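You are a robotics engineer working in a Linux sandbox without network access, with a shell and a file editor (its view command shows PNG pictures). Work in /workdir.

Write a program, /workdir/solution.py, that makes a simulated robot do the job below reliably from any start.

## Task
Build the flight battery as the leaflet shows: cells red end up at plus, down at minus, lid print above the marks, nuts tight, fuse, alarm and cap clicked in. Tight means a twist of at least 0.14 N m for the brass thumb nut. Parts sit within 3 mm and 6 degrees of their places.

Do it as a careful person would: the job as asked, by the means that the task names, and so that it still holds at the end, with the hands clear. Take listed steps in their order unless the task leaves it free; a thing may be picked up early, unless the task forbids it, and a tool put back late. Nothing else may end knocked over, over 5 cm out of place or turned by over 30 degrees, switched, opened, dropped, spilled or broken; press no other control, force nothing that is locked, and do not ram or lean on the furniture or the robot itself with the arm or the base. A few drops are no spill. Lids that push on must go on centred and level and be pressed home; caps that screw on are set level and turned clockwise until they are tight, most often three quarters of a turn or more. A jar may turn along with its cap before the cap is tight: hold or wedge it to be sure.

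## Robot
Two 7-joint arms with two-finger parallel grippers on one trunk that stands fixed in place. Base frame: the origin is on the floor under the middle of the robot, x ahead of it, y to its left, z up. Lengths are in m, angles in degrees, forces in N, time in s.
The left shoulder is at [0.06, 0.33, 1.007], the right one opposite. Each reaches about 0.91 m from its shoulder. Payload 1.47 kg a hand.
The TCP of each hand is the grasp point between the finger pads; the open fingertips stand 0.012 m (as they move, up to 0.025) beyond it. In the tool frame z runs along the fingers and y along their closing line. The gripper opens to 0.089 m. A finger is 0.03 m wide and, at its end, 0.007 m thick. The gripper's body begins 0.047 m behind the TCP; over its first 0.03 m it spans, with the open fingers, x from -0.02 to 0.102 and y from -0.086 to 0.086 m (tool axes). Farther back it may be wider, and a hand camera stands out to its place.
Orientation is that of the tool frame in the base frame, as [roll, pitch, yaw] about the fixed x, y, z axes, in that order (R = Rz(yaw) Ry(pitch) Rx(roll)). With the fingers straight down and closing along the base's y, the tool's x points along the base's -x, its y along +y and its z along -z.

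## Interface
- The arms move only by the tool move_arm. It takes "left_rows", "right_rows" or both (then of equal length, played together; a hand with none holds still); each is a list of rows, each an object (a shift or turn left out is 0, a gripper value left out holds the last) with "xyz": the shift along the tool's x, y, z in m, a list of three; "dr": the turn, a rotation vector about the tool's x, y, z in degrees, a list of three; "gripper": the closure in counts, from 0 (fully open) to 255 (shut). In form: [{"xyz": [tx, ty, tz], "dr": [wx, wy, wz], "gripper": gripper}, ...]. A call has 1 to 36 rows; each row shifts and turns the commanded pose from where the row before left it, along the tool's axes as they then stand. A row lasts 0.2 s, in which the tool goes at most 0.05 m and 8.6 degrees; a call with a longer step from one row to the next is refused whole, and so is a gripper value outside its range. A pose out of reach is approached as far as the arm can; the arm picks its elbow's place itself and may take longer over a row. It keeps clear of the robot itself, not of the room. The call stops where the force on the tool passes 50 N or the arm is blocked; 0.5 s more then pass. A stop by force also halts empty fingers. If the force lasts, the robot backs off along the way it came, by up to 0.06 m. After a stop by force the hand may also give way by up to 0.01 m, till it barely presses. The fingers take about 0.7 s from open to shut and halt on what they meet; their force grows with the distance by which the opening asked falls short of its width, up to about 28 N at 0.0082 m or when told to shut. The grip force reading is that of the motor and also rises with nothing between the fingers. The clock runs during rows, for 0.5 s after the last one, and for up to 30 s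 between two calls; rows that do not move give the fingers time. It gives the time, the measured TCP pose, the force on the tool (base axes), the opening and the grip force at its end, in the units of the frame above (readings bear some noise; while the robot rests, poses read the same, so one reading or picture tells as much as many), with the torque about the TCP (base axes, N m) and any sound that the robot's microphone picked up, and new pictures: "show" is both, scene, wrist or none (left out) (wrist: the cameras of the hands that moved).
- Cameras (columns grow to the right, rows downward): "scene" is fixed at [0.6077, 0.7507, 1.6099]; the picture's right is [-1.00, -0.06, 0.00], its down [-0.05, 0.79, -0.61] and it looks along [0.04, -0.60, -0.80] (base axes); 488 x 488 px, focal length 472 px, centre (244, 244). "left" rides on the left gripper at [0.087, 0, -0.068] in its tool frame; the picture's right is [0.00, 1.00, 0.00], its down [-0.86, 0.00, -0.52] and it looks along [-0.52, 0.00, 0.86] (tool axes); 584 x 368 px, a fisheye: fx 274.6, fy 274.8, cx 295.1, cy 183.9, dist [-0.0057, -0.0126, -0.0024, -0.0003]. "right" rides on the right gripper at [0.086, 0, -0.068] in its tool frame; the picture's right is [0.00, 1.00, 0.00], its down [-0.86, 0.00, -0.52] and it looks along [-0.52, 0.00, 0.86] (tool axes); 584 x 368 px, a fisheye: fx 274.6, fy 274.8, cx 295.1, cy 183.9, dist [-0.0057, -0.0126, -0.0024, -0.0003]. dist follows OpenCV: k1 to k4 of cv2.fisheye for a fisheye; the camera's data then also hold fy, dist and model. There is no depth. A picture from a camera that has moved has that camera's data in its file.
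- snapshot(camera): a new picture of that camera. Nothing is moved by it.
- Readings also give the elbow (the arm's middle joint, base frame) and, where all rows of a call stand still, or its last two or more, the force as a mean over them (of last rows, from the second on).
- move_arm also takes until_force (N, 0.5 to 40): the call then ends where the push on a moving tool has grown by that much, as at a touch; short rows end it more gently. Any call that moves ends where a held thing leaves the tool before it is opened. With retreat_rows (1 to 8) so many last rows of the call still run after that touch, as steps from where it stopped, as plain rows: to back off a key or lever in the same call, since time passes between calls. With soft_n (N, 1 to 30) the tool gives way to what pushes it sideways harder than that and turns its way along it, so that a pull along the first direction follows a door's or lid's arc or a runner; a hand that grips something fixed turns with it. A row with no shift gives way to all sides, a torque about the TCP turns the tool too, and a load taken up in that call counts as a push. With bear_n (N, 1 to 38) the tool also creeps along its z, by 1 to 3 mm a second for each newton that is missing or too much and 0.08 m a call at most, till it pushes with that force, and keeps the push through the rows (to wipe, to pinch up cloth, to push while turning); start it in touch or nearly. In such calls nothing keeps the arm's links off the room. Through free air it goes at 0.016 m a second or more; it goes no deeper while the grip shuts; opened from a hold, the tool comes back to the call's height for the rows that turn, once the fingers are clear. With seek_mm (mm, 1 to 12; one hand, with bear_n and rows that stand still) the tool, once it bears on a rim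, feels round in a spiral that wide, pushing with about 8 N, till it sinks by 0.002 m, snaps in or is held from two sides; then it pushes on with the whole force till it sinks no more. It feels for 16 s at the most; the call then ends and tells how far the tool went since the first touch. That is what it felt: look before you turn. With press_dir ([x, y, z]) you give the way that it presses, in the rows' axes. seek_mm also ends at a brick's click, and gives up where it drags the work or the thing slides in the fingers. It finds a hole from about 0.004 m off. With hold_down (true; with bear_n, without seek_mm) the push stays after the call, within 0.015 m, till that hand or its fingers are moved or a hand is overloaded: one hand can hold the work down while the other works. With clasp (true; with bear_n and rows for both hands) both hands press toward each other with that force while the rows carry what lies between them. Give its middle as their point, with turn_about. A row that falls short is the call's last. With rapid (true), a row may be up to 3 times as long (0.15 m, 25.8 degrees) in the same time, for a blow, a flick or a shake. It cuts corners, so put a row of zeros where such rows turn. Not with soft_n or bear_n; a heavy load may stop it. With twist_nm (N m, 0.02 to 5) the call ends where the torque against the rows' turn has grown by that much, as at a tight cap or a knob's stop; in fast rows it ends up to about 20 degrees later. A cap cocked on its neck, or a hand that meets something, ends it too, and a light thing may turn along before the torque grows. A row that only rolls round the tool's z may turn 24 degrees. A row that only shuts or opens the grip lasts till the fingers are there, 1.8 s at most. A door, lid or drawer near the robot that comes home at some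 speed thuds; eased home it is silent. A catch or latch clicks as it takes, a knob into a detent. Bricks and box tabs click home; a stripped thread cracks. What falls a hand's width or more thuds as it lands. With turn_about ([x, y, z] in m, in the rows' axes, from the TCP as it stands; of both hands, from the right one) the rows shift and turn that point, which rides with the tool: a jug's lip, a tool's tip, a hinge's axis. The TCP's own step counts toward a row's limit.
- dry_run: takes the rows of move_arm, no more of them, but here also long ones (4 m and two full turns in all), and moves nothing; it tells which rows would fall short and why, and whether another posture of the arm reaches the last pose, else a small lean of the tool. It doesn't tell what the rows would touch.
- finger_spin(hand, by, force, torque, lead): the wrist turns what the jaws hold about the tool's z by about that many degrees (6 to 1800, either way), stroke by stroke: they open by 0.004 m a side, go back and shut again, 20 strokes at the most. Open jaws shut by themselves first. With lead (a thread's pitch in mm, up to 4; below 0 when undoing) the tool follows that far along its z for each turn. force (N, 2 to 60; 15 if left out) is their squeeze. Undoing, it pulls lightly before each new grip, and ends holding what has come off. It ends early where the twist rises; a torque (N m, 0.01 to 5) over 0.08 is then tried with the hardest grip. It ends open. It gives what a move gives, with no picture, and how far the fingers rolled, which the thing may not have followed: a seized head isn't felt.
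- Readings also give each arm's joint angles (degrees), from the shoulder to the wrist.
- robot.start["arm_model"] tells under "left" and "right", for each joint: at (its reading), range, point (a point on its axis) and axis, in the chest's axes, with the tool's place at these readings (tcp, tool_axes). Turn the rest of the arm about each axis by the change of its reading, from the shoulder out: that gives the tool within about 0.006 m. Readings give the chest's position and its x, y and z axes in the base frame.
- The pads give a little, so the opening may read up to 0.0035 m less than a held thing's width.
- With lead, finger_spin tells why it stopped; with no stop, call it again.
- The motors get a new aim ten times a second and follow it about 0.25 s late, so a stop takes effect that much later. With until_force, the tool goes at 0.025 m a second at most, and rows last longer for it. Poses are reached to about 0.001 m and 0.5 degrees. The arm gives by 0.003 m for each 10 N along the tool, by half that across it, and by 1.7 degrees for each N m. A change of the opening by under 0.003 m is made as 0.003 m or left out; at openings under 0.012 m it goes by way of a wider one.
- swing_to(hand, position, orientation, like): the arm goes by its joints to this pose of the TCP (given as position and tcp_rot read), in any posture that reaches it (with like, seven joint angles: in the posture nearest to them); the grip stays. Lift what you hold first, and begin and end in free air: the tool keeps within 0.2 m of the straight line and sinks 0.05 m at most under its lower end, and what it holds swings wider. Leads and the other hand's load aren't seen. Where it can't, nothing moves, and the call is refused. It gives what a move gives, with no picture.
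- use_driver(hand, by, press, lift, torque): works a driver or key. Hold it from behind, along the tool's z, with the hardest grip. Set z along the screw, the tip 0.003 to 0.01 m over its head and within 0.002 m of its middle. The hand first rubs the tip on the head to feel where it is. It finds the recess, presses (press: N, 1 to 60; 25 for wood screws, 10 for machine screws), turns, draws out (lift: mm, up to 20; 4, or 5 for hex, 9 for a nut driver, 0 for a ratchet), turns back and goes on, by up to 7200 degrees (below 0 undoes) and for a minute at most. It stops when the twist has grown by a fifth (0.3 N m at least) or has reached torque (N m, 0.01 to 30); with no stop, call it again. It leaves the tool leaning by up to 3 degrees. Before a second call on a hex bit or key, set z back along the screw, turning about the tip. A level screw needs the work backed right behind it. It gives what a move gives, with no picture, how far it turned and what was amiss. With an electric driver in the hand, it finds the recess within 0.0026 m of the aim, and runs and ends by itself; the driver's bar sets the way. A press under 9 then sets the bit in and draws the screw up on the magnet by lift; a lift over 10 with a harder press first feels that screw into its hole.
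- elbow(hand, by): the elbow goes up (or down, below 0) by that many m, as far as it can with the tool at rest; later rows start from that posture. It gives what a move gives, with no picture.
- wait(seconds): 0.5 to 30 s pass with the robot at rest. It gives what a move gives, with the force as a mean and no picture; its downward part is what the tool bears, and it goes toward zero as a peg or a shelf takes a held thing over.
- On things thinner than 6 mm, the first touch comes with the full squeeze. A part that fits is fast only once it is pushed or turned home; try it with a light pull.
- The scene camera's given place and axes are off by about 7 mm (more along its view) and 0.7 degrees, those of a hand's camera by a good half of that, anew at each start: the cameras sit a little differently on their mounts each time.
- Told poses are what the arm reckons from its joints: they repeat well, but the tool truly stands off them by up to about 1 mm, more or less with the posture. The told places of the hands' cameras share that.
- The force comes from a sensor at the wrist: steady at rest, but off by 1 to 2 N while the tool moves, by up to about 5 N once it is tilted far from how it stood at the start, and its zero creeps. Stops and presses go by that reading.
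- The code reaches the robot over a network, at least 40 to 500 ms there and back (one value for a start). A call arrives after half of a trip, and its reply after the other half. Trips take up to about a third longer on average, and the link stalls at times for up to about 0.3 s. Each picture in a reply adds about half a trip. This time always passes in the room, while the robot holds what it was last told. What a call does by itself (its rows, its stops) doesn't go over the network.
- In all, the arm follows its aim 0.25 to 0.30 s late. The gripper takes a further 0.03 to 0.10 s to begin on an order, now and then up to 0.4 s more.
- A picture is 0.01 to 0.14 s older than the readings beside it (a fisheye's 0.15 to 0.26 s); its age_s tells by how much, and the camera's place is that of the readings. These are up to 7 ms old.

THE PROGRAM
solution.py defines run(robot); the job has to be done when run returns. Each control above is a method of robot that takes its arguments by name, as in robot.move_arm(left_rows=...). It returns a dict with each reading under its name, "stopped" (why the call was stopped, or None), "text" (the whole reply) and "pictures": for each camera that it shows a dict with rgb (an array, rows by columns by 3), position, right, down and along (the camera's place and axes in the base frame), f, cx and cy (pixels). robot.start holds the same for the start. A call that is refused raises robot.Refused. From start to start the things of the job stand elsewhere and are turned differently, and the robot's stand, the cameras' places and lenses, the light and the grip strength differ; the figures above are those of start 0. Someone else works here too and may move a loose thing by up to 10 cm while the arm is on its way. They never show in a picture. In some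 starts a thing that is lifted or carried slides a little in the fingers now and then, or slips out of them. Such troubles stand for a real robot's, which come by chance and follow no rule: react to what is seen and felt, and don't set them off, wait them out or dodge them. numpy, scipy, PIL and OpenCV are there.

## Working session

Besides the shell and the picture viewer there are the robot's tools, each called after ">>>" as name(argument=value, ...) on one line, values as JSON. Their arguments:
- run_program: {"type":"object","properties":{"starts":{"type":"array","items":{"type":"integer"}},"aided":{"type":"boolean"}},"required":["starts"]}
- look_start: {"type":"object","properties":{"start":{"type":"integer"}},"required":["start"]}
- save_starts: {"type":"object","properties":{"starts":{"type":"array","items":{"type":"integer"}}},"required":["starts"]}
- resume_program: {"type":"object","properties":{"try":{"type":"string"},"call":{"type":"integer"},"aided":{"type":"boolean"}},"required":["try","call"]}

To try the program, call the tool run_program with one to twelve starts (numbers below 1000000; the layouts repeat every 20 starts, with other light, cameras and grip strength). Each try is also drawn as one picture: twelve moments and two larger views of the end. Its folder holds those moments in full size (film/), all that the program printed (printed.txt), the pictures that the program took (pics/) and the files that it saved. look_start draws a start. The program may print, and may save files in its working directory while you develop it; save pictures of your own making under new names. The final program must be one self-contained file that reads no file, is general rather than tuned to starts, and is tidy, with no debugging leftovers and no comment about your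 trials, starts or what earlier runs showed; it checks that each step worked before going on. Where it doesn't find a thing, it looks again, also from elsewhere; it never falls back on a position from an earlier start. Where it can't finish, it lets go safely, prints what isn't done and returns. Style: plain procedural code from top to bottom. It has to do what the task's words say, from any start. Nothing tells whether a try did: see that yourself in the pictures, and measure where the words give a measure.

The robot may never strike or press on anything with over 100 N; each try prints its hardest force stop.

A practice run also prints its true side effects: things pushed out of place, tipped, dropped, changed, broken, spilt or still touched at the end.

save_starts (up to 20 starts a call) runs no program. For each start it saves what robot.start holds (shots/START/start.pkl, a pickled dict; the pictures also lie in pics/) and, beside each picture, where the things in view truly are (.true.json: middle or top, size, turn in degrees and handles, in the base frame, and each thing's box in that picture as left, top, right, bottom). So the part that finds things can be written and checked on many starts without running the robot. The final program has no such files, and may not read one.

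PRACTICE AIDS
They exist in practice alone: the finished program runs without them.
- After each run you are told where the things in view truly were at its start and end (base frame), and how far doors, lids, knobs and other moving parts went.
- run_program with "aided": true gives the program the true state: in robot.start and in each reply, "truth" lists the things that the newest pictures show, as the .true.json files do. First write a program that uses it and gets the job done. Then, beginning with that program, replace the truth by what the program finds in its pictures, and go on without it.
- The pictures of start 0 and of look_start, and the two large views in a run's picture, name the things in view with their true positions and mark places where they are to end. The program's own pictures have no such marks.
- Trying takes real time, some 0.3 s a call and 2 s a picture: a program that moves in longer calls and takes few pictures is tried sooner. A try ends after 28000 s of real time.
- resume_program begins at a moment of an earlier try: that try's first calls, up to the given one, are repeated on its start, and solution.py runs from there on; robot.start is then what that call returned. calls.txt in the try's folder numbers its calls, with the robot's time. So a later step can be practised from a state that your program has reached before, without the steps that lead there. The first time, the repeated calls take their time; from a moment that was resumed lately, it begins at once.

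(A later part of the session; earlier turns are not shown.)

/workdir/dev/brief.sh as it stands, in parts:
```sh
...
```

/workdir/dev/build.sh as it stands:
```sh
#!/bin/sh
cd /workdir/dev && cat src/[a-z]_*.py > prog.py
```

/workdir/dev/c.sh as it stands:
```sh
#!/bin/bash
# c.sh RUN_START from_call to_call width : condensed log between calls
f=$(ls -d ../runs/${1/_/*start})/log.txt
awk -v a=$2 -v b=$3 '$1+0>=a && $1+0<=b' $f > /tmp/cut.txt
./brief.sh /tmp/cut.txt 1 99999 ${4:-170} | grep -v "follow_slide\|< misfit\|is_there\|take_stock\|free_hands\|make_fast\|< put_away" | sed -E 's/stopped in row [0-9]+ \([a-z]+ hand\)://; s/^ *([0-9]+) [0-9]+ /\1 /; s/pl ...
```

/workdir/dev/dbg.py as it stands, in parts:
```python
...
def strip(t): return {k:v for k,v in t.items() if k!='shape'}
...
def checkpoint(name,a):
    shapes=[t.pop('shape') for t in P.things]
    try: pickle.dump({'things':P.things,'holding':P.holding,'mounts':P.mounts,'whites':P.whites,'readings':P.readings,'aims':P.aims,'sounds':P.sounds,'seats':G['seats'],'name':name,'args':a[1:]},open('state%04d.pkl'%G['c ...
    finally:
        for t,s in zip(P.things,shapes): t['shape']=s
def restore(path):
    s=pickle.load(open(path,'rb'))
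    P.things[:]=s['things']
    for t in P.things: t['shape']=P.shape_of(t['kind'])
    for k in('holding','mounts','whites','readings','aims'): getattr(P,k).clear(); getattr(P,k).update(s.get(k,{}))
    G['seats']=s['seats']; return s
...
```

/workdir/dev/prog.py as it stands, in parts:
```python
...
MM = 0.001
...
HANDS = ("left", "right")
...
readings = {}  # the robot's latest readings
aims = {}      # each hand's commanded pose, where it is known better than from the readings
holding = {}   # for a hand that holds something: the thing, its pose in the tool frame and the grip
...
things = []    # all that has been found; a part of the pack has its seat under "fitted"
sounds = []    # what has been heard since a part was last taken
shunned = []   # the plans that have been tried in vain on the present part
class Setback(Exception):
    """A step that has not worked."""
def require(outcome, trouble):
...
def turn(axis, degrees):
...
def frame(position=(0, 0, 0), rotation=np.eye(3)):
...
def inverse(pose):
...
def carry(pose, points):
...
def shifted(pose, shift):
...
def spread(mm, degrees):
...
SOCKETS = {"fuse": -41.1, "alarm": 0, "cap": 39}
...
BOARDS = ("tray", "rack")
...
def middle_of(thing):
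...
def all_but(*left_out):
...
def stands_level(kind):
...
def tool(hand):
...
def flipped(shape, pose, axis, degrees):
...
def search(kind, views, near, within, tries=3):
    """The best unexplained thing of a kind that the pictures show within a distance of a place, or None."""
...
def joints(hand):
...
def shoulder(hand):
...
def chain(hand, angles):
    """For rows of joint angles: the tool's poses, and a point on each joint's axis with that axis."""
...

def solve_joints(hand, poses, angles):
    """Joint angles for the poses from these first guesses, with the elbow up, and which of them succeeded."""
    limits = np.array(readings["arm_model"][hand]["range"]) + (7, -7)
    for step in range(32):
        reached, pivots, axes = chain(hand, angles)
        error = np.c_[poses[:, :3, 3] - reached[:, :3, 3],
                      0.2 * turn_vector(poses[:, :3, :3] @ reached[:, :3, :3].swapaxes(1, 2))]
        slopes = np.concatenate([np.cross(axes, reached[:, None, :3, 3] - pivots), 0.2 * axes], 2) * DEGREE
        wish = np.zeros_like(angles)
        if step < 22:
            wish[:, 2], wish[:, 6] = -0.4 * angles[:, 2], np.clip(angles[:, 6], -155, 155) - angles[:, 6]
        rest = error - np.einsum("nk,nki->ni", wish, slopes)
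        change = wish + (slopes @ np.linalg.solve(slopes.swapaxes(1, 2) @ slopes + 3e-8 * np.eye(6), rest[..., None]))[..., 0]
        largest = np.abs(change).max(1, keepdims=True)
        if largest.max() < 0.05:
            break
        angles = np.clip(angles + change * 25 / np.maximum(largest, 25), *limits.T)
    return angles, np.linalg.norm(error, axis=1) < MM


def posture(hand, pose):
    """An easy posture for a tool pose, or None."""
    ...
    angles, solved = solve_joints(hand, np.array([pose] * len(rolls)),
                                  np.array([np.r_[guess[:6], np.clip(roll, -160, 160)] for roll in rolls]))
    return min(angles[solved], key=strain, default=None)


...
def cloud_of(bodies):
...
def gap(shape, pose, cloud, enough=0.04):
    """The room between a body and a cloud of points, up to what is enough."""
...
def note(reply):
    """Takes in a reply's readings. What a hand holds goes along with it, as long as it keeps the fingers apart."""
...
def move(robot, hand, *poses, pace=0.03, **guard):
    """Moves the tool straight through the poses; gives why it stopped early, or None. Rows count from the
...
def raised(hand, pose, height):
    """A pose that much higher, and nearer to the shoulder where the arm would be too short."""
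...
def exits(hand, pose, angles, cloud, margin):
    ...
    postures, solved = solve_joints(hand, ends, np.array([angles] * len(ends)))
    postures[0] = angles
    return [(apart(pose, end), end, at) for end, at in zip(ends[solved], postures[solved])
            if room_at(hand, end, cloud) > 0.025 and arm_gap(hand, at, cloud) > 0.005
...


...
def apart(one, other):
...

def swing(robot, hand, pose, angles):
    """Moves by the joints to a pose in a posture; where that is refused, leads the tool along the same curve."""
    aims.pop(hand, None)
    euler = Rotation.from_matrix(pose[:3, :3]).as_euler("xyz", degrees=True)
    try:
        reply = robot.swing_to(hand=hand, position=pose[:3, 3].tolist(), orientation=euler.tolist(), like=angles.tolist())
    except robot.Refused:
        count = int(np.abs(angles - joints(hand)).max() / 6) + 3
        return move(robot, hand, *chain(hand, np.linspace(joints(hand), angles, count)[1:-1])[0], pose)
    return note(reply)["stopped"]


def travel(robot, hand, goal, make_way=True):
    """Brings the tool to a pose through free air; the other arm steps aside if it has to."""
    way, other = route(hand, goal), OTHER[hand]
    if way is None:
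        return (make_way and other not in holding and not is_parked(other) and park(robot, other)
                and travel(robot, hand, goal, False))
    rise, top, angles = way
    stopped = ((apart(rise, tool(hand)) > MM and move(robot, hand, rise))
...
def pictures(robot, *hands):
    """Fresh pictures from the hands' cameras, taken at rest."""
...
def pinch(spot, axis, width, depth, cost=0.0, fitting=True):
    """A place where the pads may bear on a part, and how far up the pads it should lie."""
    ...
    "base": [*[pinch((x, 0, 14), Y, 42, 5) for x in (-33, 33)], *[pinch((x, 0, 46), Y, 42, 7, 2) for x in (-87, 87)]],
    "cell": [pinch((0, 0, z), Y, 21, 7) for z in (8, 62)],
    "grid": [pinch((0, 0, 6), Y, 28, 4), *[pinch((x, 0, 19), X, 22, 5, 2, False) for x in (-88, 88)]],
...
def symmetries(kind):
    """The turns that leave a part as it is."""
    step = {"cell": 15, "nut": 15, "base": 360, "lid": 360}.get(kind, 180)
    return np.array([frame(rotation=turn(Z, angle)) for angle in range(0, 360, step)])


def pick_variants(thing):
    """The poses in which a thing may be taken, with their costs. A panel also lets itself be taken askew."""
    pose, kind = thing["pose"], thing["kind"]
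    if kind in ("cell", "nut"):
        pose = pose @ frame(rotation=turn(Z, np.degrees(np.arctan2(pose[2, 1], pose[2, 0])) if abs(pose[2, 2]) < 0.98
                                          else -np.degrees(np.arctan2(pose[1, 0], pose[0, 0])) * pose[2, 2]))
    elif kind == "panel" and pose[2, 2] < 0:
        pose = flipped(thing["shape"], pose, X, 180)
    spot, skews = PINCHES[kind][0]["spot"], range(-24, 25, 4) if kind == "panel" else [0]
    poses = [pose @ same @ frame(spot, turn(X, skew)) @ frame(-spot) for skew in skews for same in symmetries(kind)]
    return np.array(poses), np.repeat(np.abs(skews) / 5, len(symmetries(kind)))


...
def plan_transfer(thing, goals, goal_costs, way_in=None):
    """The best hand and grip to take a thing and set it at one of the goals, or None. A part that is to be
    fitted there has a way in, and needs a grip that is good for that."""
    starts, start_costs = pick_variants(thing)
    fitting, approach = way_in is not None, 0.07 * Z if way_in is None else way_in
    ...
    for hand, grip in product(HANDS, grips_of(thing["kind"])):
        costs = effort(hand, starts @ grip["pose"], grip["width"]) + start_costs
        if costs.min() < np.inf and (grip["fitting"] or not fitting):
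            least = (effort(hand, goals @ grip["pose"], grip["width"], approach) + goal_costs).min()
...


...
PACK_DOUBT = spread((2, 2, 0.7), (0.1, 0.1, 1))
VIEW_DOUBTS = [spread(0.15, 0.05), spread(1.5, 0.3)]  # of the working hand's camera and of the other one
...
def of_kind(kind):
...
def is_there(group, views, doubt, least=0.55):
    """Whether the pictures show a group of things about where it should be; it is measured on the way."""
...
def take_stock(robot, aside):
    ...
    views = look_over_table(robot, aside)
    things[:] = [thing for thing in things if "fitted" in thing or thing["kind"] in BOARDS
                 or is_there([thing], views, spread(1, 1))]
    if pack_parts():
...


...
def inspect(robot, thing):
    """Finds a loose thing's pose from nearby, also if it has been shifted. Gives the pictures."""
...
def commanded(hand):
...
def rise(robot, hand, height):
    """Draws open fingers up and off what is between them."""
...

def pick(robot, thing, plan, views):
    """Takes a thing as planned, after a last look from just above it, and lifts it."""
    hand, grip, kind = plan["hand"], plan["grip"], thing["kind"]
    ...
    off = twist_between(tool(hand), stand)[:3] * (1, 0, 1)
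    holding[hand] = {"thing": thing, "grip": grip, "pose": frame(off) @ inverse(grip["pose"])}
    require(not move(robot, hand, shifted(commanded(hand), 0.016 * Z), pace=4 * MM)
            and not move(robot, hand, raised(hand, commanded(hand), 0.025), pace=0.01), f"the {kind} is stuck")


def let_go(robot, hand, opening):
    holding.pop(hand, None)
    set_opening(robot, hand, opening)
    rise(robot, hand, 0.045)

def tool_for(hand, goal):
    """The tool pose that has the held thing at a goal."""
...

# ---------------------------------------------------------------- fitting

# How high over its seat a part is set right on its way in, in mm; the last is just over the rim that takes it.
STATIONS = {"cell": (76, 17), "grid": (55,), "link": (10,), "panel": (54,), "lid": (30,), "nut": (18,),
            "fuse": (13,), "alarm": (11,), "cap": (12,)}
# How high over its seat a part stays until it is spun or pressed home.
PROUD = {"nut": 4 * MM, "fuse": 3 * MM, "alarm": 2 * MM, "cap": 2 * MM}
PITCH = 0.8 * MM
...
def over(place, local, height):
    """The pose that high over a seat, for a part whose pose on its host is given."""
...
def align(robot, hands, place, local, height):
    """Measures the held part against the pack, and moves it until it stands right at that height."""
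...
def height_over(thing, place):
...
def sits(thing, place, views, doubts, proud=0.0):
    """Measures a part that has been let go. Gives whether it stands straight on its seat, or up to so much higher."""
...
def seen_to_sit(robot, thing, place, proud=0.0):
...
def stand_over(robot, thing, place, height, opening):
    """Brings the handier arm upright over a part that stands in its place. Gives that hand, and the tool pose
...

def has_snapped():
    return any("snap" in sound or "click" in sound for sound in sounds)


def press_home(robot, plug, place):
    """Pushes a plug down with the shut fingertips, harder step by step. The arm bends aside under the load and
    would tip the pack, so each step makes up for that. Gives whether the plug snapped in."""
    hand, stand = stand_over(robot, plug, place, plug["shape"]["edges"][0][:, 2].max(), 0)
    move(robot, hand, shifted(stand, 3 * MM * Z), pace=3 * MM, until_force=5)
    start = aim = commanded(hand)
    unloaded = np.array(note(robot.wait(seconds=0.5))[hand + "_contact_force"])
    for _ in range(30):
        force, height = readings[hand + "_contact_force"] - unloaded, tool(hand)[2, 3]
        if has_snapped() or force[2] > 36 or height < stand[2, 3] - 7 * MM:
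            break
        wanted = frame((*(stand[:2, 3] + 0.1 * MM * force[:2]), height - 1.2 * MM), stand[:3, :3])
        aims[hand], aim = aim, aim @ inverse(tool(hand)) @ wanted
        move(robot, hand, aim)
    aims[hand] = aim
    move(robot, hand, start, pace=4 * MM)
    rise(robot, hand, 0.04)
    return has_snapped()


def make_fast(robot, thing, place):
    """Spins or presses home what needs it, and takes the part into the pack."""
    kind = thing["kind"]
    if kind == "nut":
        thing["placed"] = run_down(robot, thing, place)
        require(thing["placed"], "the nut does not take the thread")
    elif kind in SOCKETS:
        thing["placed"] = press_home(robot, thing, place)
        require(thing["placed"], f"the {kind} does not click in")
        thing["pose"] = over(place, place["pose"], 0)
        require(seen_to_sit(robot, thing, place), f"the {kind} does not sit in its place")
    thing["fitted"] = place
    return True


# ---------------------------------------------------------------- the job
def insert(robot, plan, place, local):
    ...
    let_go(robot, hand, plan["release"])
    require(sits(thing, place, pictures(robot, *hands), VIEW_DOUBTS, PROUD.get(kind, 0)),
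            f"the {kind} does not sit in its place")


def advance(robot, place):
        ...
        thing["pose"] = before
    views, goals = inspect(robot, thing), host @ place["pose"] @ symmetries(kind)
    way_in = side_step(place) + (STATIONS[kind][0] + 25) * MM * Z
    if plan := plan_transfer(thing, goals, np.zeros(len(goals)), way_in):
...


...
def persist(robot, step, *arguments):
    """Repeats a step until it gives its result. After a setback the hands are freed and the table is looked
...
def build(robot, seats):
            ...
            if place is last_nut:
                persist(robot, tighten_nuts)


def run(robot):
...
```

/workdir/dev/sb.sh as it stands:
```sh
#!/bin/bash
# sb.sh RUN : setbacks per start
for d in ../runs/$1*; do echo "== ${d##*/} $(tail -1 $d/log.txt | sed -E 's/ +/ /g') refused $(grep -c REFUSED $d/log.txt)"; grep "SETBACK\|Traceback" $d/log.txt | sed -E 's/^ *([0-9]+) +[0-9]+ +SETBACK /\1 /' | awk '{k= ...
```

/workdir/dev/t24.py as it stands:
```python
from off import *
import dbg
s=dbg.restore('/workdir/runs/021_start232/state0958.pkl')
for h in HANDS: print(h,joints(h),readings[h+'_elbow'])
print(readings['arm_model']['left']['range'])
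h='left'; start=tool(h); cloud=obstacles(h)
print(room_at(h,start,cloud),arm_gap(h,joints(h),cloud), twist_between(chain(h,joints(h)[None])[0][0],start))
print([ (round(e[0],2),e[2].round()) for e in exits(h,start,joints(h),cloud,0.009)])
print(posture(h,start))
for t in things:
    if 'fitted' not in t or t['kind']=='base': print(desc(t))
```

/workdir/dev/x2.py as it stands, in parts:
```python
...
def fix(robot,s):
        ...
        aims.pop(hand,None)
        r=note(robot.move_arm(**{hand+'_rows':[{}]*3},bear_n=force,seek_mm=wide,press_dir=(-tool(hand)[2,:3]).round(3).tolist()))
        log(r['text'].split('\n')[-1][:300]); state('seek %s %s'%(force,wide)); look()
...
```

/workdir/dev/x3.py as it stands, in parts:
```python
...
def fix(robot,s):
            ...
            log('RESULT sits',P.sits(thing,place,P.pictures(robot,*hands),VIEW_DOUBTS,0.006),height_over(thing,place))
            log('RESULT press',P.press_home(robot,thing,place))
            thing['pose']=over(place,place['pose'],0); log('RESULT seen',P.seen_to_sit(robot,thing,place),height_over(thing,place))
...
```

```bash
cd /workdir/dev; ./sb.sh 021 | grep -A1 "238\|221\|229" | cut -c1-900; grep "measure#.*\(find_pack\|is_there\) lid" ../runs/021_start238/log.txt | sed -E 's/ +/ /g' | cut -c1-100 | tail -12; grep "stopped in\|heard" ../runs/021_start238/log.txt | grep -v TOUCH | cut -c1-250 | tail
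```

```text
== 021_start221  966 1572 END real 881 cpu 240 mem 215 refused 0
78 pick the base slipped out of the fingers; 427 pick the cell slipped out of the fingers; 560 offer the grid slipped out of the fingers; 608 pick the grid is not where it was; 651 advance no grip on the grid is within reach; 719 inspect the grid does not stay put; 762 advance no grip on the grid is within reach; 831 inspect the grid does not stay put; 874 advance no grip on the grid is within reach x2; 964 pick the grid is not where it was
--
== 021_start227 1047 1555 END real 877 cpu 180 mem 238 refused 2
355 offer the cell slipped out of the fingers; 702 inspect the panel is not where it was; 740 advance no grip on the panel is within reach x9
== 021_start229 2381 4421 END real 2969 cpu 309 mem 260 refused 14
315 pick the cell slipped out of the fingers; 877 spin the nut is not in its place; 1165 lower_in the fuse does not go in; 1280 insert the fuse does not sit in its place; 1454 lower_in the fuse does not go in x7
--
== 021_start238 2174 4277 END real 2696 cpu 300 mem 270 refused 8
700 pick the fingers did not close on the lid; 1258 lower_in the fuse does not go in x6; 2090 find_pack the pack is not to be seen x4
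1458 3001 measure#233 is_there lid 1045/1233 d[-0.32 0.55 -0.48] r[-0. -0. -0.1]
1487 3064 measure#237 is_there lid 315/362 d[ 0.03 -0.21 -0.43] r[-0. -0. 0.]
1630 3295 measure#266 is_there lid 620/789 d[-0.51 0.43 -0.3 ] r[-0. 0. 0.2]
1658 3357 measure#270 is_there lid 306/361 d[ 0.52 -0.6 -0.21] r[-0. -0. 0.1]
1781 3564 measure#293 is_there lid 774/868 d[-1.07 0.62 -0.64] r[-0. 0. -0.1]
1809 3626 measure#297 is_there lid 298/361 d[ 0.52 -0.51 -0.2 ] r[-0. -0. 0.2]
1929 3830 measure#319 is_there lid 1104/1262 d[-1.11 0.94 -0.56] r[-0. -0. -0.1]
1961 3903 measure#323 is_there lid 84/84 d[-0.2 0.81 -0.23] r[-0. -0. -0.1]
2090 4121 measure#339 is_there lid 45/792 d[ 1.05 -1.36 -0.11] r[-0. -0. -0.4]
2118 4174 measure#343 is_there lid 109/875 d[ 4.18 -2.83 -0.69] r[-0. 0. -0.4]
2146 4225 measure#347 is_there lid 152/1264 d[ 2.7 -1.31 -0.52] r[-0. -0. 0.5]
2174 4277 measure#351 is_there lid 49/791 d[ 0.94 -1.4 -0.09] r[-0. -0. -0.4]
```

```bash
cd /workdir/dev; ./c.sh 021_221 540 700 190 | grep -v "measure_held\|^[0-9]* m[0-9]* \(cell\|link\|nut\|panel\|fuse\|cap\|alarm\|lid\)" | head -60
```

```text
548 < pt(grid[731. 31. 752.3] up[0. -0. 1.] yaw130.2 arr [0.0,0.0] [0.04,0.0003,0.08]) = plan(left c1.9 Y place lean 17 open 44/44) 
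552 m87 pick grid 408/566 d[-0.59 -0.07 -0.69] r[-0.3 0.1 -0.]
552 m88 pick grid 1997/2390 d[-0.47 -0.17 -0.54] r[-0.1 0.1 -0.]
553 . left [734. 27.6 818.] F [0.0,0.1,1.2] w44.5 
555 . left [733.3 27. 773.5] F [0.3,0.0,1.1] w44.5 
556 . left [733.5 26.9 767.8] F [-0.2,0.2,1.1] w44.5 
557 . left [733.6 26.9 768.5] F [-0.4,0.3,3.4] w27.5 
560 . swing_to left [648. 12.3 904.9] F [0.2,-0.4,2.9] w18.4 stopped (left hand): the held thing left the tool; the commanded pose is now the measured one heard: thud | 
560 SETBACK offer the grid slipped out of the fingers
590 > find_pack()
590 < find_pack = None 
590 < search(grid [0.7,0.0] 1) = grid[730.1 23.3 754.3] up[-0.01 0.03 -1.] yaw-76.6 5s
603 < search(grid [0.7301,0.0233,0.7543] 0.1400) = grid[732.9 20.5 757.7] up[0. -0.69 0.73] yaw-77.6 3s
603 < pt(grid[732.9 20.5 757.7] up[0. -0.69 0.73] yaw-77.6 arr [0.0,0.0] [0.04,0.0002,0.08]) = None 
603 < pt(grid[732.9 20.5 757.7] up[0. -0.69 0.73] yaw-77.6 arr arr) = plan(right c6.9 X place lean 59 open 38/38) 
603 < pt(grid[550. -240. 752.6] up[0. 0. 1.] yaw-90.0 arr [0.0,0.0] [0.04,0.0002,0.08]) = plan(right c0.1 Y place lean 0 open 44/44) 
603 < plan_staging(grid[732.9 20.5 757.7] up[0. -0.69 0.73] yaw-77.6 [0.0,0.0,1.0] arr [0.04,0.0002,0.08]) = plan(right c6.9 X place lean 59 open 38/38) 2s
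608 m102 pick grid 203/582 d[0.16 -0.44 -0.61] r[1. -0.6 0.4]
608 SETBACK pick the grid is not where it was
638 > find_pack()
638 < find_pack = None 
638 < search(grid [0.7,0.0] 1) = grid[731.8 21.1 757.5] up[0. -0.01 -1.] yaw-76.6 4s
651 < search(grid [0.7318,0.0211,0.7575] 0.1400) = grid[732.6 19.7 752.6] up[-0.01 -0.01 -1.] yaw-76.4 4s
651 < pt(grid[732.6 19.7 752.6] up[-0.01 -0.01 -1.] yaw-76.4 arr [0.0,0.0] [0.04,0.0002,0.08]) = None 
651 < pt(grid[732.6 19.7 752.6] up[-0.01 -0.01 -1.] yaw-76.4 arr arr) = None 
651 < plan_staging(grid[732.6 19.7 752.6] up[-0.01 -0.01 -1.] yaw-76.4 [0.0,0.0,1.0] arr [0.04,0.0002,0.08]) = None 
651 SETBACK advance no grip on the grid is within reach
681 > find_pack()
681 < find_pack = None 
681 < search(grid [0.7,0.0] 1) = grid[731. 20.1 757.8] up[-0. 0.46 -0.89] yaw-76.1 4s
694 < search(grid [0.731,0.0201,0.7578] 0.1400) = grid[566.2 -4.3 825.4] up[-0.15 0.29 0.95] yaw-116.0 3s
```

```bash
cd /workdir/dev; awk '$1+0>=1961 && $1+0<=2075' ../runs/021_start238/log.txt | grep -v "height_over\|misfit\|align\|follow" | sed -E 's/ +/ /g; s/stopped in row [0-9]+ \([a-z]+ hand\)://; s/move_arm//; s/measure_held//' | cut -c1-130 | tail -22; grep " views" ../runs/021_start221/log.txt | awk '$1>=590 && $1<=655' | tr -s ' ' | tr '\n' ' '
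```

```text
2044 4029 > put_away(right)
2045 4036 travel FAILED left P[ 420. 500. 1000.] z[ 0.26 0. -0.97] x[0.97 0. 0.26]
2047 4037 views [(452, 'r')]
2047 4037 measure#334  fuse 111/121 d[ 0.02 -0.05 0.32] r[-0.1 0.1 0.1]
2047 4037 > set_down(right P[556.3 118.9 747. ] z[-0.98 0.17 0. ] x[0.17 0.98 0. ] 0.0450)
2048 4043 REFUSED swing_to it found no way there; nothing [119. 48. -90. 114. -46. 51. 106.] [ 37. 16. -0. 109. -5. 52. -131.]
2053 4058 views [(453, 'r')]
2053 4058 measure#335  fuse 100/121 d[ 0.75 -0.19 -0.84] r[-0. 0. -0.2]
2054 4058 .  right [535.3 123.7 808. ] F [-0.9, -1.7, 8.4] T [-0.09, 0.0, 0.0] w28.9 
2055 4060 .  right [535. 123.5 808. ] F [0.0, -0.2, 0.6] T [0.09, -0.12, 0.02] w28.9  TOUCH 
2055 4061 > let_go(right 0.0450)
2056 4061 .  right [534.2 122. 807.7] F [0.0, -0.4, -0.5] T [0.04, -0.01, 0.02] w45.2 
2057 4064 < let_go = None 
2057 4064 < set_down = None 
2057 4064 < put_away = None 2s
2062 4075 < free_hands = None 2s
2062 4075 > take_stock(-0.0350)
2063 4075 .  left [420.2 500.1 999.8] F [0.5, -0.6, -1.2] T [0.08, 0.06, 0.01] w88.4 
2066 4080 views [(454, 'l')]
2069 4084 views [(455, 'l')]
2072 4089 views [(456, 'l')]
2075 4094 views [(457, 'l')]
 594 898 views [(128, 'l')]  599 907 views [(129, 'l')]  603 914 views [(130, 'l')]  608 930 views [(131, 'r')]  614 938 views [(132, 'l')]  617 942 views [(133, 'l')]  620 947 views [(134, 'l')]  623 951 views [(135, 'l')]  628 957 views [(136, 'r')]  631 961 views [(137, 'r')]  634 965 views [(138, 'r')]  637 968 views [(139, 'r')]  642 982 views [(140, 'l')]  647 992 views [(141, 'l')]  651 999 views [(142, 'l')] 
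```

```bash
cd /workdir/dev; awk '$1+0>=2030 && $1+0<=2045' ../runs/021_start238/log.txt | grep -v "height_over\|misfit\|align\|follow" | sed -E 's/ +/ /g; s/stopped in row [0-9]+ \([a-z]+ hand\)://; s/move_arm//; s/measure_held//' | cut -c1-150 | tail -8; python3 show.py 021_238 0.7 0 v451 v452 v453 v457; cp a.png b.png; python3 show.py 021_221 1.5 130 v128:grid v129:grid v130:grid v140:grid v141:grid v142:grid
```

```text
2038 4016 views [(450, 'r'), (451, 'l')]
2038 4016 measure#333  fuse 187/236 d[-0.11 0.07 0.13] r[-0.2 -0.2 0.2]; lid 319/378 d[ 0.09 -0.17 -0.44] r[ 0. -0. 0.1]
2040 4018 .  right [602.5 41.4 883.9] F [0.2, -1.5, -0.8] T [-0.24, -0.38, 0.1] w28.9  TOUCH 
2043 4025 .  right [603.9 42.9 884.6] F [-0.9, -0.8, -0.6] T [-0.21, -0.38, 0.15] w28.9  TOUCH 
2044 4029 SETBACK lower_in the fuse does not go in
2044 4029 > free_hands()
2044 4029 > put_away(right)
2045 4036 travel FAILED left P[ 420. 500. 1000.] z[ 0.26 0. -0.97] x[0.97 0. 0.26]
```

View /workdir/dev/b.png

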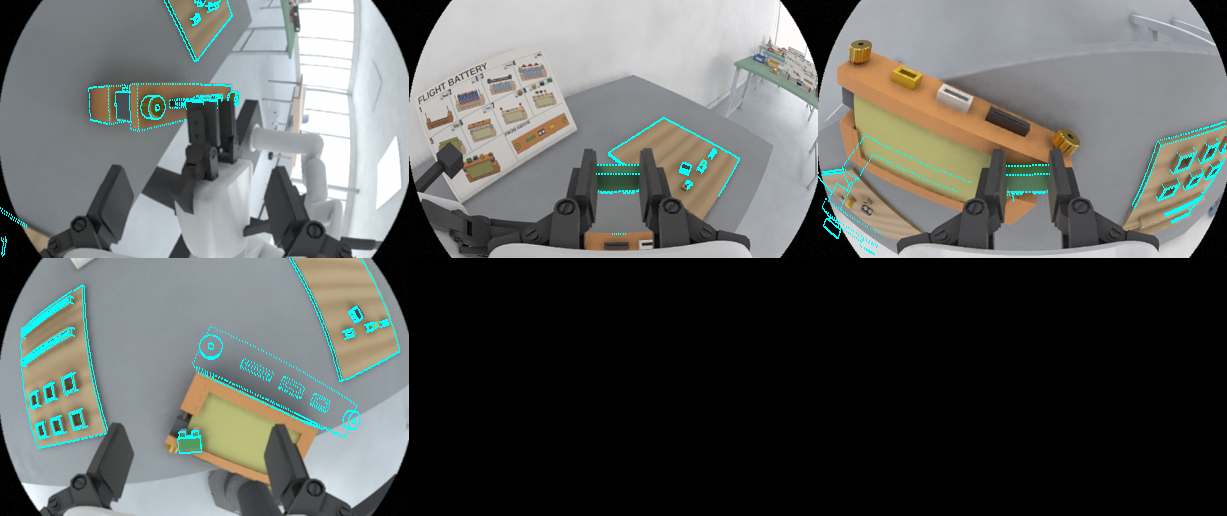

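View /workdir/dev/a.png

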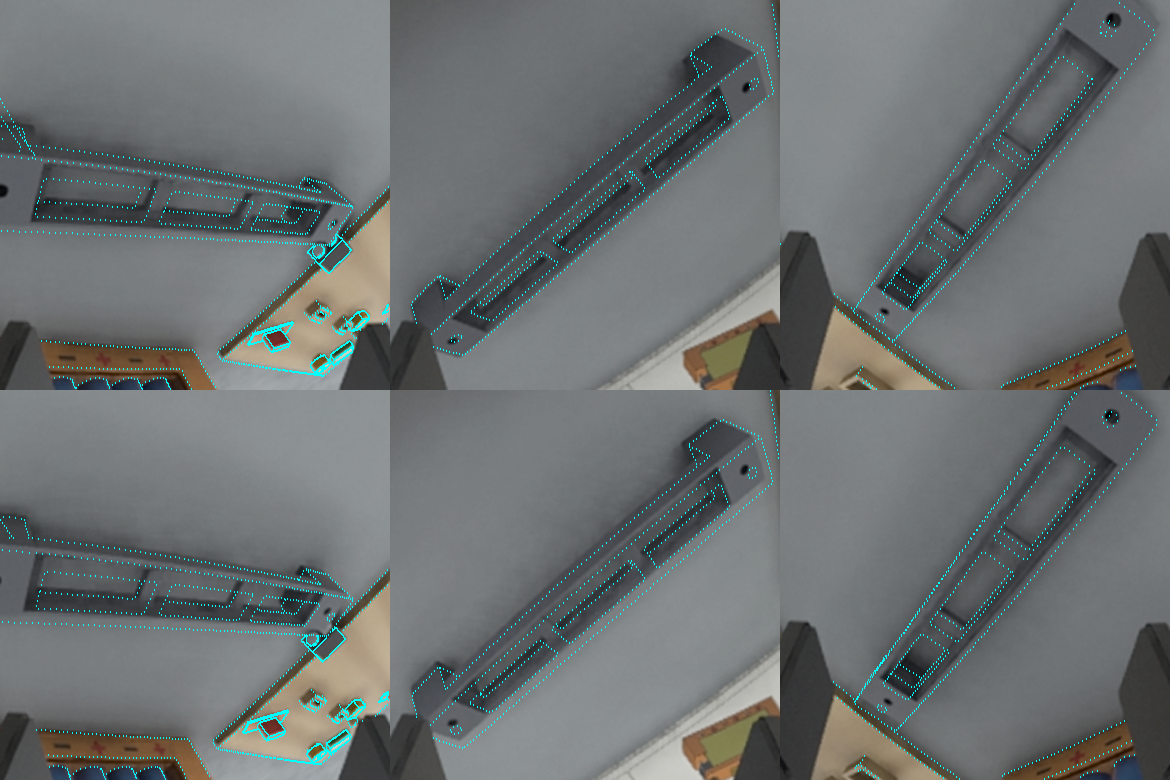

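```bash
cd /workdir/dev; cat > t25.py <<'EOF'
import glob,re,numpy as np
np.set_printoptions(linewidth=200,suppress=True)
A={True:[],False:[]}
for f in glob.glob('/workdir/runs/02[01]*/swings.txt'):
    for l in open(f):
        a=[np.array(x.split(),float) for x in re.findall(r'\[([^\]]*)\]',l)]
        A[l.startswith('True')].append(np.r_[np.abs(a[1]-a[0]),np.abs(a[2]-a[1]).max()])
for k in A:
    a=np.array(A[k]); print(k,len(a),'max',a.max(0),'99%',np.percentile(a,99,axis=0).round(), 'off>20:',(a[:,7]>20).sum())
for f in sorted(glob.glob('/workdir/runs/02[01]*/log.txt')):
    for l in open(f):
        if 'REFUSED' in l:
            a=[np.array(x.split(),float) for x in re.findall(r'\[([^\]]*)\]',l)]
            print(f[14:26],l.split()[0],(a[1]-a[0]).astype(int),int(a[0][2]),end=' ; ') if len(a)==2 else print(l)
EOF
python3 t25.py | sed -E 's/ +/ /g; s/_start/_/g'
```

```text
True 205 max [ 63. 58. 25. 101. 104. 151. 279. 195.] 99% [ 57. 53. 16. 86. 93. 106. 270. 46.] off>20: 3
False 2577 max [157. 97. 86. 116. 185. 151. 300. 176.] 99% [ 85. 88. 24. 92. 103. 129. 239. 7.] off>20: 1
020_203 2167 [ 34 -10 2 21 -127 21 -169] -2 ; 020_205 664 [ 34 -30 -1 20 8 33 198] 1 ; 020_205 1050 [ 18 -43 3 42 4 -49 -241] -3 ; 020_207 326 [ -70 16 64 -58 -4 96 -246] -64 ; 020_212 967 [ 20 -4 0 7 -58 0 -119] 0 ; 021_225 1072 [-13 -25 -5 44 79 -53 82] 5 ; 021_225 1136 [ 19 20 -1 -45 -66 60 -93] 1 ; 021_225 1288 [ 36 -26 5 -22 -20 79 -99] -5 ; 021_225 1372 [ 17 -5 -25 33 90 -55 83] 25 ; 021_225 1436 [ 3 -10 0 -23 -64 61 -109] 0 ; 021_225 1521 [ 12 -12 -19 42 64 -71 106] 19 ; 021_225 1586 [ 1 -9 1 -23 -65 60 -108] -1 ; 021_225 1676 [ -8 15 -11 31 39 -70 119] 11 ; 021_225 1741 [ 3 -10 0 -23 -63 60 -110] 0 ; 021_225 1835 [-15 17 -4 30 42 -71 116] 4 ; 021_225 1901 [ 41 20 2 -8 55 -113 156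] -2 ; 021_225 1986 [ -19 -22 -28 9 -51 122 -167] 28 ; 021_225 2199 [ -26 -56 2 56 24 -44 -230] -2 ; 021_225 2283 [ 8 -27 -25 43 90 -55 75] 26 ; 021_225 2347 [ 20 21 -2 -46 -65 60 -95] 2 ; 021_225 2435 [ 51 49 -28 -44 -34 30 241] 28 ; 021_227 306 [ 6 32 -2 -71 14 102 108] 2 ; 021_227 403 [ 43 -27 2 29 98 -28 -190] -1 ; 021_229 567 [ 5 -27 -3 34 35 0 247] 3 ; 021_229 615 [ 50 -9 -3 7 -24 -48 247] 3 ; 021_229 1085 [ 17 25 2 -50 -103 73 -66] -2 ; 021_229 1236 [ -22 -29 1 26 8 -32 -215] -1 ; 021_229 1374 [ -10 -12 0 -31 -86 65 -111] 0 ; 021_229 1459 [ 6 21 -11 18 30 -53 130] 12 ; 021_229 1524 [ 5 -30 -1 -18 -44 68 -115] 1 ; 021_229 1609 [ 18 22 -23 18 32 -51 128] 24 ; 021_229 1827 [ -21 -27 1 22 10 -30 -215] -1 ; 021_229 1976 [ 5 -30 0 -18 -45 69 -113] 0 ; 021_229 2066 [ 19 22 -26 20 26 -58 133] 27 ; 021_229 2130 [ 5 -30 -1 -18 -47 69 -112] 1 ; 021_229 2220 [ 24 21 -29 19 32 -54 129] 30 ; 021_229 2285 [ -25 -37 3 21 26 -27 -236] -3 ; 021_238 1263 [-18 -2 5 -26 87 -11 66] -5 ; 021_238 1591 [ 8 12 -1 3 -5 -11 192] 1 ; 021_238 1653 [ 9 -31 -2 -17 52 71 131] 2 ; 021_238 1742 [ -34 31 30 21 -35 -82 -146] -29 ; 021_238 1804 [ 9 -31 -2 -16 51 70 131] 2 ; 021_238 1889 [ -37 8 25 31 -49 -59 -139] -25 ; 021_238 1956 [ 12 -2 1 11 -87 25 225] -1 ; 021_238 2048 [ -82 -32 90 -5 41 1 -237] -90 ; 
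```

```bash
cd /workdir/dev; for d in ../runs/019* ../runs/020* ../runs/021*; do echo -n "${d##*start}: "; awk '/> pick\(/{n++; k=$4; sub(/pick\(/,"",k); sub(/\[.*/,"",k)} /SETBACK.*slipped/{printf "%s#%d(%s) ", k,n,$4} END{print "of",n}' $d/log.txt; done
```

```text
10: alarm#4(set_down) of 7
15: lid#1(set_down) of 1
2: of 7
9: of 7
201: of 28
203: link#13(offer) panel#16(lower_in) of 32
205: of 19
207: of 9
212: of 17
218: grid#9(pick) panel#14(offer) of 15
221: base#1(pick) cell#8(pick) grid#11(offer) of 13
225: cell#6(offer) of 27
227: cell#7(offer) of 14
229: cell#6(pick) of 28
232: of 18
238: of 28
```

```bash
cd /workdir/dev; cp -r src src_021; cat > ed.py <<'EOF'
import sys
def rep(f,a,b,n=1):
    p='/workdir/dev/src/'+[x for x in __import__('os').listdir('/workdir/dev/src') if x.startswith(f+'_')][0]
    s=open(p).read(); assert s.count(a)==n,(f,s.count(a),a[:80]); open(p,'w').write(s.replace(a,b))
def redef(f,name,new):
    import re
    p='/workdir/dev/src/'+[x for x in __import__('os').listdir('/workdir/dev/src') if x.startswith(f+'_')][0]
    s=open(p).read(); m=re.search(r'^def %s\(.*?(?=\n\n\n|\n*\Z)'%name,s,re.S|re.M); assert m,name
    open(p,'w').write(s[:m.start()]+new.strip('\n')+s[m.end():])
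EOF
cat > e1.py <<'EOF'
from ed import *
rep('d','''def solve_joints(hand, poses, angles):
    """Joint angles for the poses from these first guesses, with the elbow up, and which of them succeeded."""
    limits = np.array(readings["arm_model"][hand]["range"]) + (7, -7)
''','''def solve_joints(hand, poses, angles, easing=0):
    """Joint angles for the poses from these first guesses, and which of them succeeded. So many of the first
    steps also ease the elbow up."""
    low, high = (np.array(readings["arm_model"][hand]["range"]) + (7, -7)).T
    limits = np.minimum(low, angles), np.maximum(high, angles)
''')
rep('d','if step < 22:','if step < easing:')
rep('d','*limits.T)','*limits)')
rep('d','''for roll in rolls]))
    return min(angles''','''for roll in rolls]), 22)
    return min(angles''')
rep('d','    postures[0] = angles\n','    postures[0], solved[0] = angles, True\n')
redef('d','swing','''
def swing(robot, hand, pose, angles):
    """Moves by the joints to a pose in a posture, in pieces so that the arm keeps to the way that was checked.
    Where a piece is refused, the tool is led along the same curve. Gives why it stopped early, or None."""
    pieces = int(np.abs(angles - joints(hand)).max() / (50 if hand in holding else 130)) + 1
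    path = np.linspace(joints(hand), angles, 10 * pieces + 1)
    poses = np.r_[chain(hand, path[:-1])[0], [pose]]
    for end in range(10, len(path), 10):
        aims.pop(hand, None)
        euler = Rotation.from_matrix(poses[end, :3, :3]).as_euler("xyz", degrees=True)
        try:
            stopped = note(robot.swing_to(hand=hand, position=poses[end, :3, 3].tolist(), orientation=euler.tolist(),
                                          like=path[end].tolist()))["stopped"]
        except robot.Refused:
            stopped = move(robot, hand, *poses[end - 8:end + 1:2])
        if stopped:
            return stopped
    return None
''')
# panels are taken square
redef('e','pick_variants','''
def pick_variants(thing):
    """The poses that a thing might as well have."""
    pose, kind = thing["pose"], thing["kind"]
    if kind in ("cell", "nut"):
        pose = pose @ frame(rotation=turn(Z, np.degrees(np.arctan2(pose[2, 1], pose[2, 0])) if abs(pose[2, 2]) < 0.98
                                          else -np.degrees(np.arctan2(pose[1, 0], pose[0, 0])) * pose[2, 2]))
    elif kind == "panel" and pose[2, 2] < 0:
        pose = flipped(thing["shape"], pose, X, 180)
    return pose @ symmetries(kind)
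''')
rep('e','starts, start_costs = pick_variants(thing)','starts = pick_variants(thing)')
rep('e',' + start_costs\n','\n')
rep('e','"base": 360, "lid": 360}','"base": 360, "lid": 360, "rack": 360}')
rep('e','''    "cell": [pinch''','''    "rack": [pinch((0, -45, 14), axis, 31.2, 3) for axis in (X, Y)],
    "cell": [pinch''')
rep('f','''    things[:] = [thing for thing in things if "fitted" in thing or thing["kind"] in BOARDS
                 or is_there([thing], views, spread(1, 1))]''','''    things[:] = [thing for thing in things if "fitted" in thing
                 or is_there([thing], views, PACK_DOUBT if stands_level(thing["kind"]) else spread(1, 1))]''')
rep('f','''def pick(robot, thing, plan, views):
    """Takes a thing as planned, after a last look from just above it, and lifts it."""''','''def grasp(robot, thing, plan, views):
    """Takes hold of a thing as planned, after a last look from just above it."""''')
rep('f','''@ inverse(grip["pose"])}
    require(not move(robot, hand, shifted(commanded(hand), 0.016 * Z), pace=4 * MM)
            and not move(robot, hand, raised(hand, commanded(hand), 0.025), pace=0.01), f"the {kind} is stuck")
''','''@ inverse(grip["pose"])}


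def pick(robot, thing, plan, views):
    hand = plan["hand"]
    grasp(robot, thing, plan, views)
    require(not move(robot, hand, shifted(commanded(hand), 0.016 * Z), pace=4 * MM)
            and not move(robot, hand, raised(hand, commanded(hand), 0.025), pace=0.01), f"the {thing['kind']} is stuck")
''')
rep('a','''sounds = []''','''homes = {}     # where a board lay before it was slid
sounds = []''')
rep('g','''# ---------------------------------------------------------------- fitting
''','''# ---------------------------------------------------------------- the rack

def beyond_reach(spot):
    """How much too far out a place lies for an upright hand."""
    return max(min(np.linalg.norm((spot - shoulder(hand))[:2]) for hand in HANDS) - 0.7, 0)


def borne_by(rack):
    plate = rack["shape"]["blocks"][0]
    return [thing for thing in all_but(rack)
            if (np.abs(carry(inverse(rack["pose"]), middle_of(thing))) < plate["half"])[:2].all()]


def slide_rack(robot, rack, cost_of):
    """Takes the rack by an empty holder and slides it, with what it bears, by the cheapest shift that is free."""
    riders = borne_by(rack)
    cloud = cloud_of(all_but(rack, *riders))
    margin = min(gap(rack["shape"], rack["pose"], cloud), 0.01) - MM
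    shifts = [x * X + y * Y for x, y in product(np.arange(-0.12, 0.121, 0.008), repeat=2)]
    shift = next(shift for shift in sorted(shifts, key=cost_of) if all(
        gap(rack["shape"], shifted(rack["pose"], share * shift), cloud) > margin for share in (1, 0.75, 0.5, 0.25)))
    require(np.linalg.norm(shift) > MM, "there is no room to slide the rack")
    plan = require(plan_transfer(rack, shifted(rack["pose"], shift)[None], np.zeros(1)), "the rack is out of reach")
    grasp(robot, rack, plan, [])
    hand, before = plan["hand"], rack["pose"]
    homes.setdefault("rack", before)
    move(robot, hand, shifted(commanded(hand), shift), pace=5 * MM, until_force=15)
    for thing in riders:
        thing["pose"] = rack["pose"] @ inverse(before) @ thing["pose"]
    let_go(robot, hand, plan["release"])


def draw_rack_near(robot, panel):
    """Slides the rack nearer if it holds this panel out of an upright hand's reach: a leaning hand would wedge
    the panel in its holder. Gives whether it did."""
    rack, = require(of_kind("rack"), "the rack is not to be seen")
    upright = [thing for thing in borne_by(rack) if thing["kind"] == "panel" and abs(thing["pose"][2, 2]) > 0.95]
    if not any(thing is panel for thing in upright) or beyond_reach(middle_of(panel)) < 3 * MM:
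        return False
    slide_rack(robot, rack, lambda shift: np.linalg.norm(shift) + sum(
        5 * beyond_reach(middle_of(thing) + shift) for thing in upright))
    return True


def put_rack_back(robot):
    """Gives whether the rack lies where it did; if not, slides it there."""
    rack, = require(of_kind("rack"), "the rack is not to be seen")
    home = homes.get("rack", rack["pose"])
    if apart(rack["pose"], home) < 0.02:
        return True
    slide_rack(robot, rack, lambda shift: apart(shifted(rack["pose"], shift), home))
    return False


# ---------------------------------------------------------------- fitting
''')
rep('g','"fuse": 3 * MM,','"fuse": 4.5 * MM,')
redef('g','lower_in','''
def has_snapped():
    return any("snap" in sound or "click" in sound for sound in sounds)


def press(robot, hand, home, rim, most):
    """Pushes a plug down, harder step by step, till it snaps in or stays as high as a rim. The arm bends aside
    under the load and would tip the pack, so each step gives way to that. Gives how high over its home the tool got."""
    aim = commanded(hand)
    unloaded = np.array(note(robot.wait(seconds=0.5))[hand + "_contact_force"])
    for _ in range(40):
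        force, height = readings[hand + "_contact_force"] - unloaded, tool(hand)[2, 3] - home
        if has_snapped() or force[2] > (9 if height > rim else most) or height < -2.5 * MM:
            break
        aims[hand], aim = aim, shifted(aim, np.r_[0.25 * force[:2], -1.2] * MM)
        move(robot, hand, aim)
    aims[hand] = aim
    move(robot, hand, tool(hand), pace=3 * MM)
    return height


def lower_in(robot, hands, place, local):
    """Lowers the held part into its place, trying a little aside where it meets a rim."""
    hand, height, rest = hands[0], STATIONS[place["kind"]][-1] * MM, PROUD.get(place["kind"], 0)
    for attempt in range(14):
        if attempt % 2 == 0:
            align(robot, hands, place, local, height)
        aside = turn(Z, 137 * attempt) @ X * 0.45 * MM * np.sqrt(max(attempt - 1, 0) / 2)
        stand = shifted(tool_for(hand, over(place, local, height)), aside)
        move(robot, hand, stand, pace=8 * MM)
        move(robot, hand, shifted(stand, (rest - height - 3 * MM) * Z), pace=max(MM, height / 33), until_force=4)
        left = height_over(holding[hand]["thing"], place)
        if place["kind"] in SOCKETS:
            left = press(robot, hand, stand[2, 3] - height, rest + 2.3 * MM, 26)
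        if left < rest + 2.3 * MM:
            return
        move(robot, hand, stand, pace=4 * MM)
    raise Setback(f"the {place['kind']} does not go in")
''')
rep('g','''def has_snapped():
    return any("snap" in sound or "click" in sound for sound in sounds)


def press_home''','def press_home')
redef('g','press_home','''
def press_home(robot, plug, place):
    """Pushes a plug down with the shut fingertips. Gives whether it snapped in."""
    hand, stand = stand_over(robot, plug, place, plug["shape"]["edges"][0][:, 2].max(), 0)
    home = stand[2, 3] - np.clip(height_over(plug, place), 0, PROUD[plug["kind"]])
    move(robot, hand, stand, pace=1 * MM, until_force=4)
    press(robot, hand, home, np.inf, 36)
    rise(robot, hand, 0.04)
    return has_snapped()
''')
rep('g','''        thing["placed"] = press_home(robot, thing, place)
        require(thing["placed"], f"the {kind} does not click in")
        thing["pose"] = over(place, place["pose"], 0)
        require(seen_to_sit(robot, thing, place), f"the {kind} does not sit in its place")
''','''        thing["placed"] = has_snapped() or press_home(robot, thing, place)
        require(thing["placed"], f"the {kind} does not click in")
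        thing["pose"] = over(place, place["pose"], 0)
''')
rep('g','''    require(sits(thing, place, pictures(robot, *hands), VIEW_DOUBTS, PROUD.get(kind, 0)),
            f"the {kind} does not sit in its place")''','''    require(kind in SOCKETS and has_snapped() or sits(thing, place, pictures(robot, *hands), VIEW_DOUBTS, PROUD.get(kind, 0)),
            f"the {kind} does not sit in its place")''')
rep('g','''    views, goals = inspect(robot, thing), host @ place["pose"] @ symmetries(kind)
''','''    if kind == "panel" and draw_rack_near(robot, thing):
        return False
    views, goals = inspect(robot, thing), host @ place["pose"] @ symmetries(kind)
''')
rep('g','''                persist(robot, tighten_nuts)
''','''                persist(robot, tighten_nuts)
    persist(robot, put_rack_back)
''')
EOF
python3 e1.py && ./build.sh && sed -i 's/ find_pack/ find_pack slide_rack press/' trace.txt && sed -i "s/'aims':P.aims,/'aims':P.aims,'homes':P.homes,/; s/'readings','aims')/'readings','aims','homes')/" dbg.py && python3 t24.py | sed -n 5,6p; cat t9.py
```

```text
[(np.float64(0.0), array([   8.,   47.,   35.,   63.,  -25.,   77., -161.])), (np.float64(0.04), array([  10.,   47.,   35.,   56.,  -24.,   83., -162.])), (np.float64(0.09), array([  11.,   45.,   35.,   50.,  -24.,   90., -163.])), (np.float64(0.15), array([  10.,   40.,   37.,   49.,  -22.,   97., -163.])), (np.float64(0.23), array([   9.,   35.,   39.,   43.,  -22.,  106., -163.])), (np.float64(0.09), array([  -6.,   31.,   39.,   82.,  -20.,   73., -165.]))]
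None
# offline planning test
from off import *
S0=pickle.load(open('/workdir/shots/0/start.pkl','rb'))
def load_things(n):
    things[:]=[new_thing(k,p) for k,p in pickle.load(open('cache/things%d.pkl'%n,'rb'))]
    readings.update({k:v for k,v in S0.items() if k!='pictures'})
def lean(p): return angle_between(-p[:3,2],Z)
def show(t,plan):
    if not plan: return 'NONE'
    g=plan['grip']; return '%s c%.1f %s lean %d>%d open %d/%d'%(plan['hand'][0],plan['cost'],'XYZ'[g['axis'].argmax()],lean(t['pose']@plan['pick']),lean(plan['goal']@g['pose']),(plan['opening']-g['width'])*500+.5,(plan['release']-g['width'])*500+.5)
if __name__=='__main__':
  for n in eval(sys.argv[1]):
    load_things(n); base=of_kind('base')[0]; out=[]; T0=time.time()
    pose,way=site_for(base)
    for t in way:
        plan=plan_transfer(t,*staging_choices(t,Z,pose[:3,3],0.17)); out.append('clear %s %s'%(t['kind'],show(t,plan))); t['pose']=plan['goal'] if plan else frame()
    plan=plan_transfer(base,np.array([pose, pose @ frame(rotation=turn(Z, 180))]),np.zeros(2))
    out.append('base %s yaw %d %s'%(pose[:2,3].round(2),np.degrees(np.arctan2(pose[1,0],pose[0,0])),show(base,plan))); base['pose']=plan['goal'] if plan else pose; base['fitted']=None
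    for place in seats_of([1,0,1,0,1,0]):
        kind,up=place['kind'],place['pose'][2,:3]; t0=time.time()
        loose=[t for t in of_kind(kind) if 'fitted' not in t]
        t=min(loose,key=lambda thing: angle_between(thing["pose"][2, :3], up) / 100 + middle_of(thing)[0])
        goals = host_of(place)["pose"] @ place["pose"] @ symmetries(kind)
        s='%s(%.2f,%.2f,%d)'%(kind,*middle_of(t)[:2],angle_between(t['pose'][2,:3],up)); bad=False
        for k in range(4):
            plan=plan_transfer(t,goals,np.zeros(len(goals)),side_step(place)+(STATIONS[kind][0]+25)*MM*Z)
            if plan: s+=' '+show(t,plan); break
            bad=True
            plan=plan_staging(t,up,goals,side_step(place)+(STATIONS[kind][0]+25)*MM*Z); s+=' STAGE '+show(t,plan)+(' @%s'%plan['goal'][:2,3].round(2) if plan else '')
            if not plan: break
            r=plan['goal'][2,:3]; rest=max((X,Y,Z,-X,-Y,-Z),key=lambda a:a@r)
            t['pose']=plan['goal']@frame(rotation=turn_onto(rest,r)); t['pose']=shifted(t['pose'],-height_of(t['shape'],t['pose'])*Z)
        if not plan or plan['cost']>7 or s.count('STAGE')>1 or time.time()-t0>10: out.append(s+' %.0fs'%(time.time()-t0))
        t['pose']=goals[0]; t['fitted']=place
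    print(n,'%.0fs'%(time.time()-T0),'\n   '.join(out),flush=True)
```

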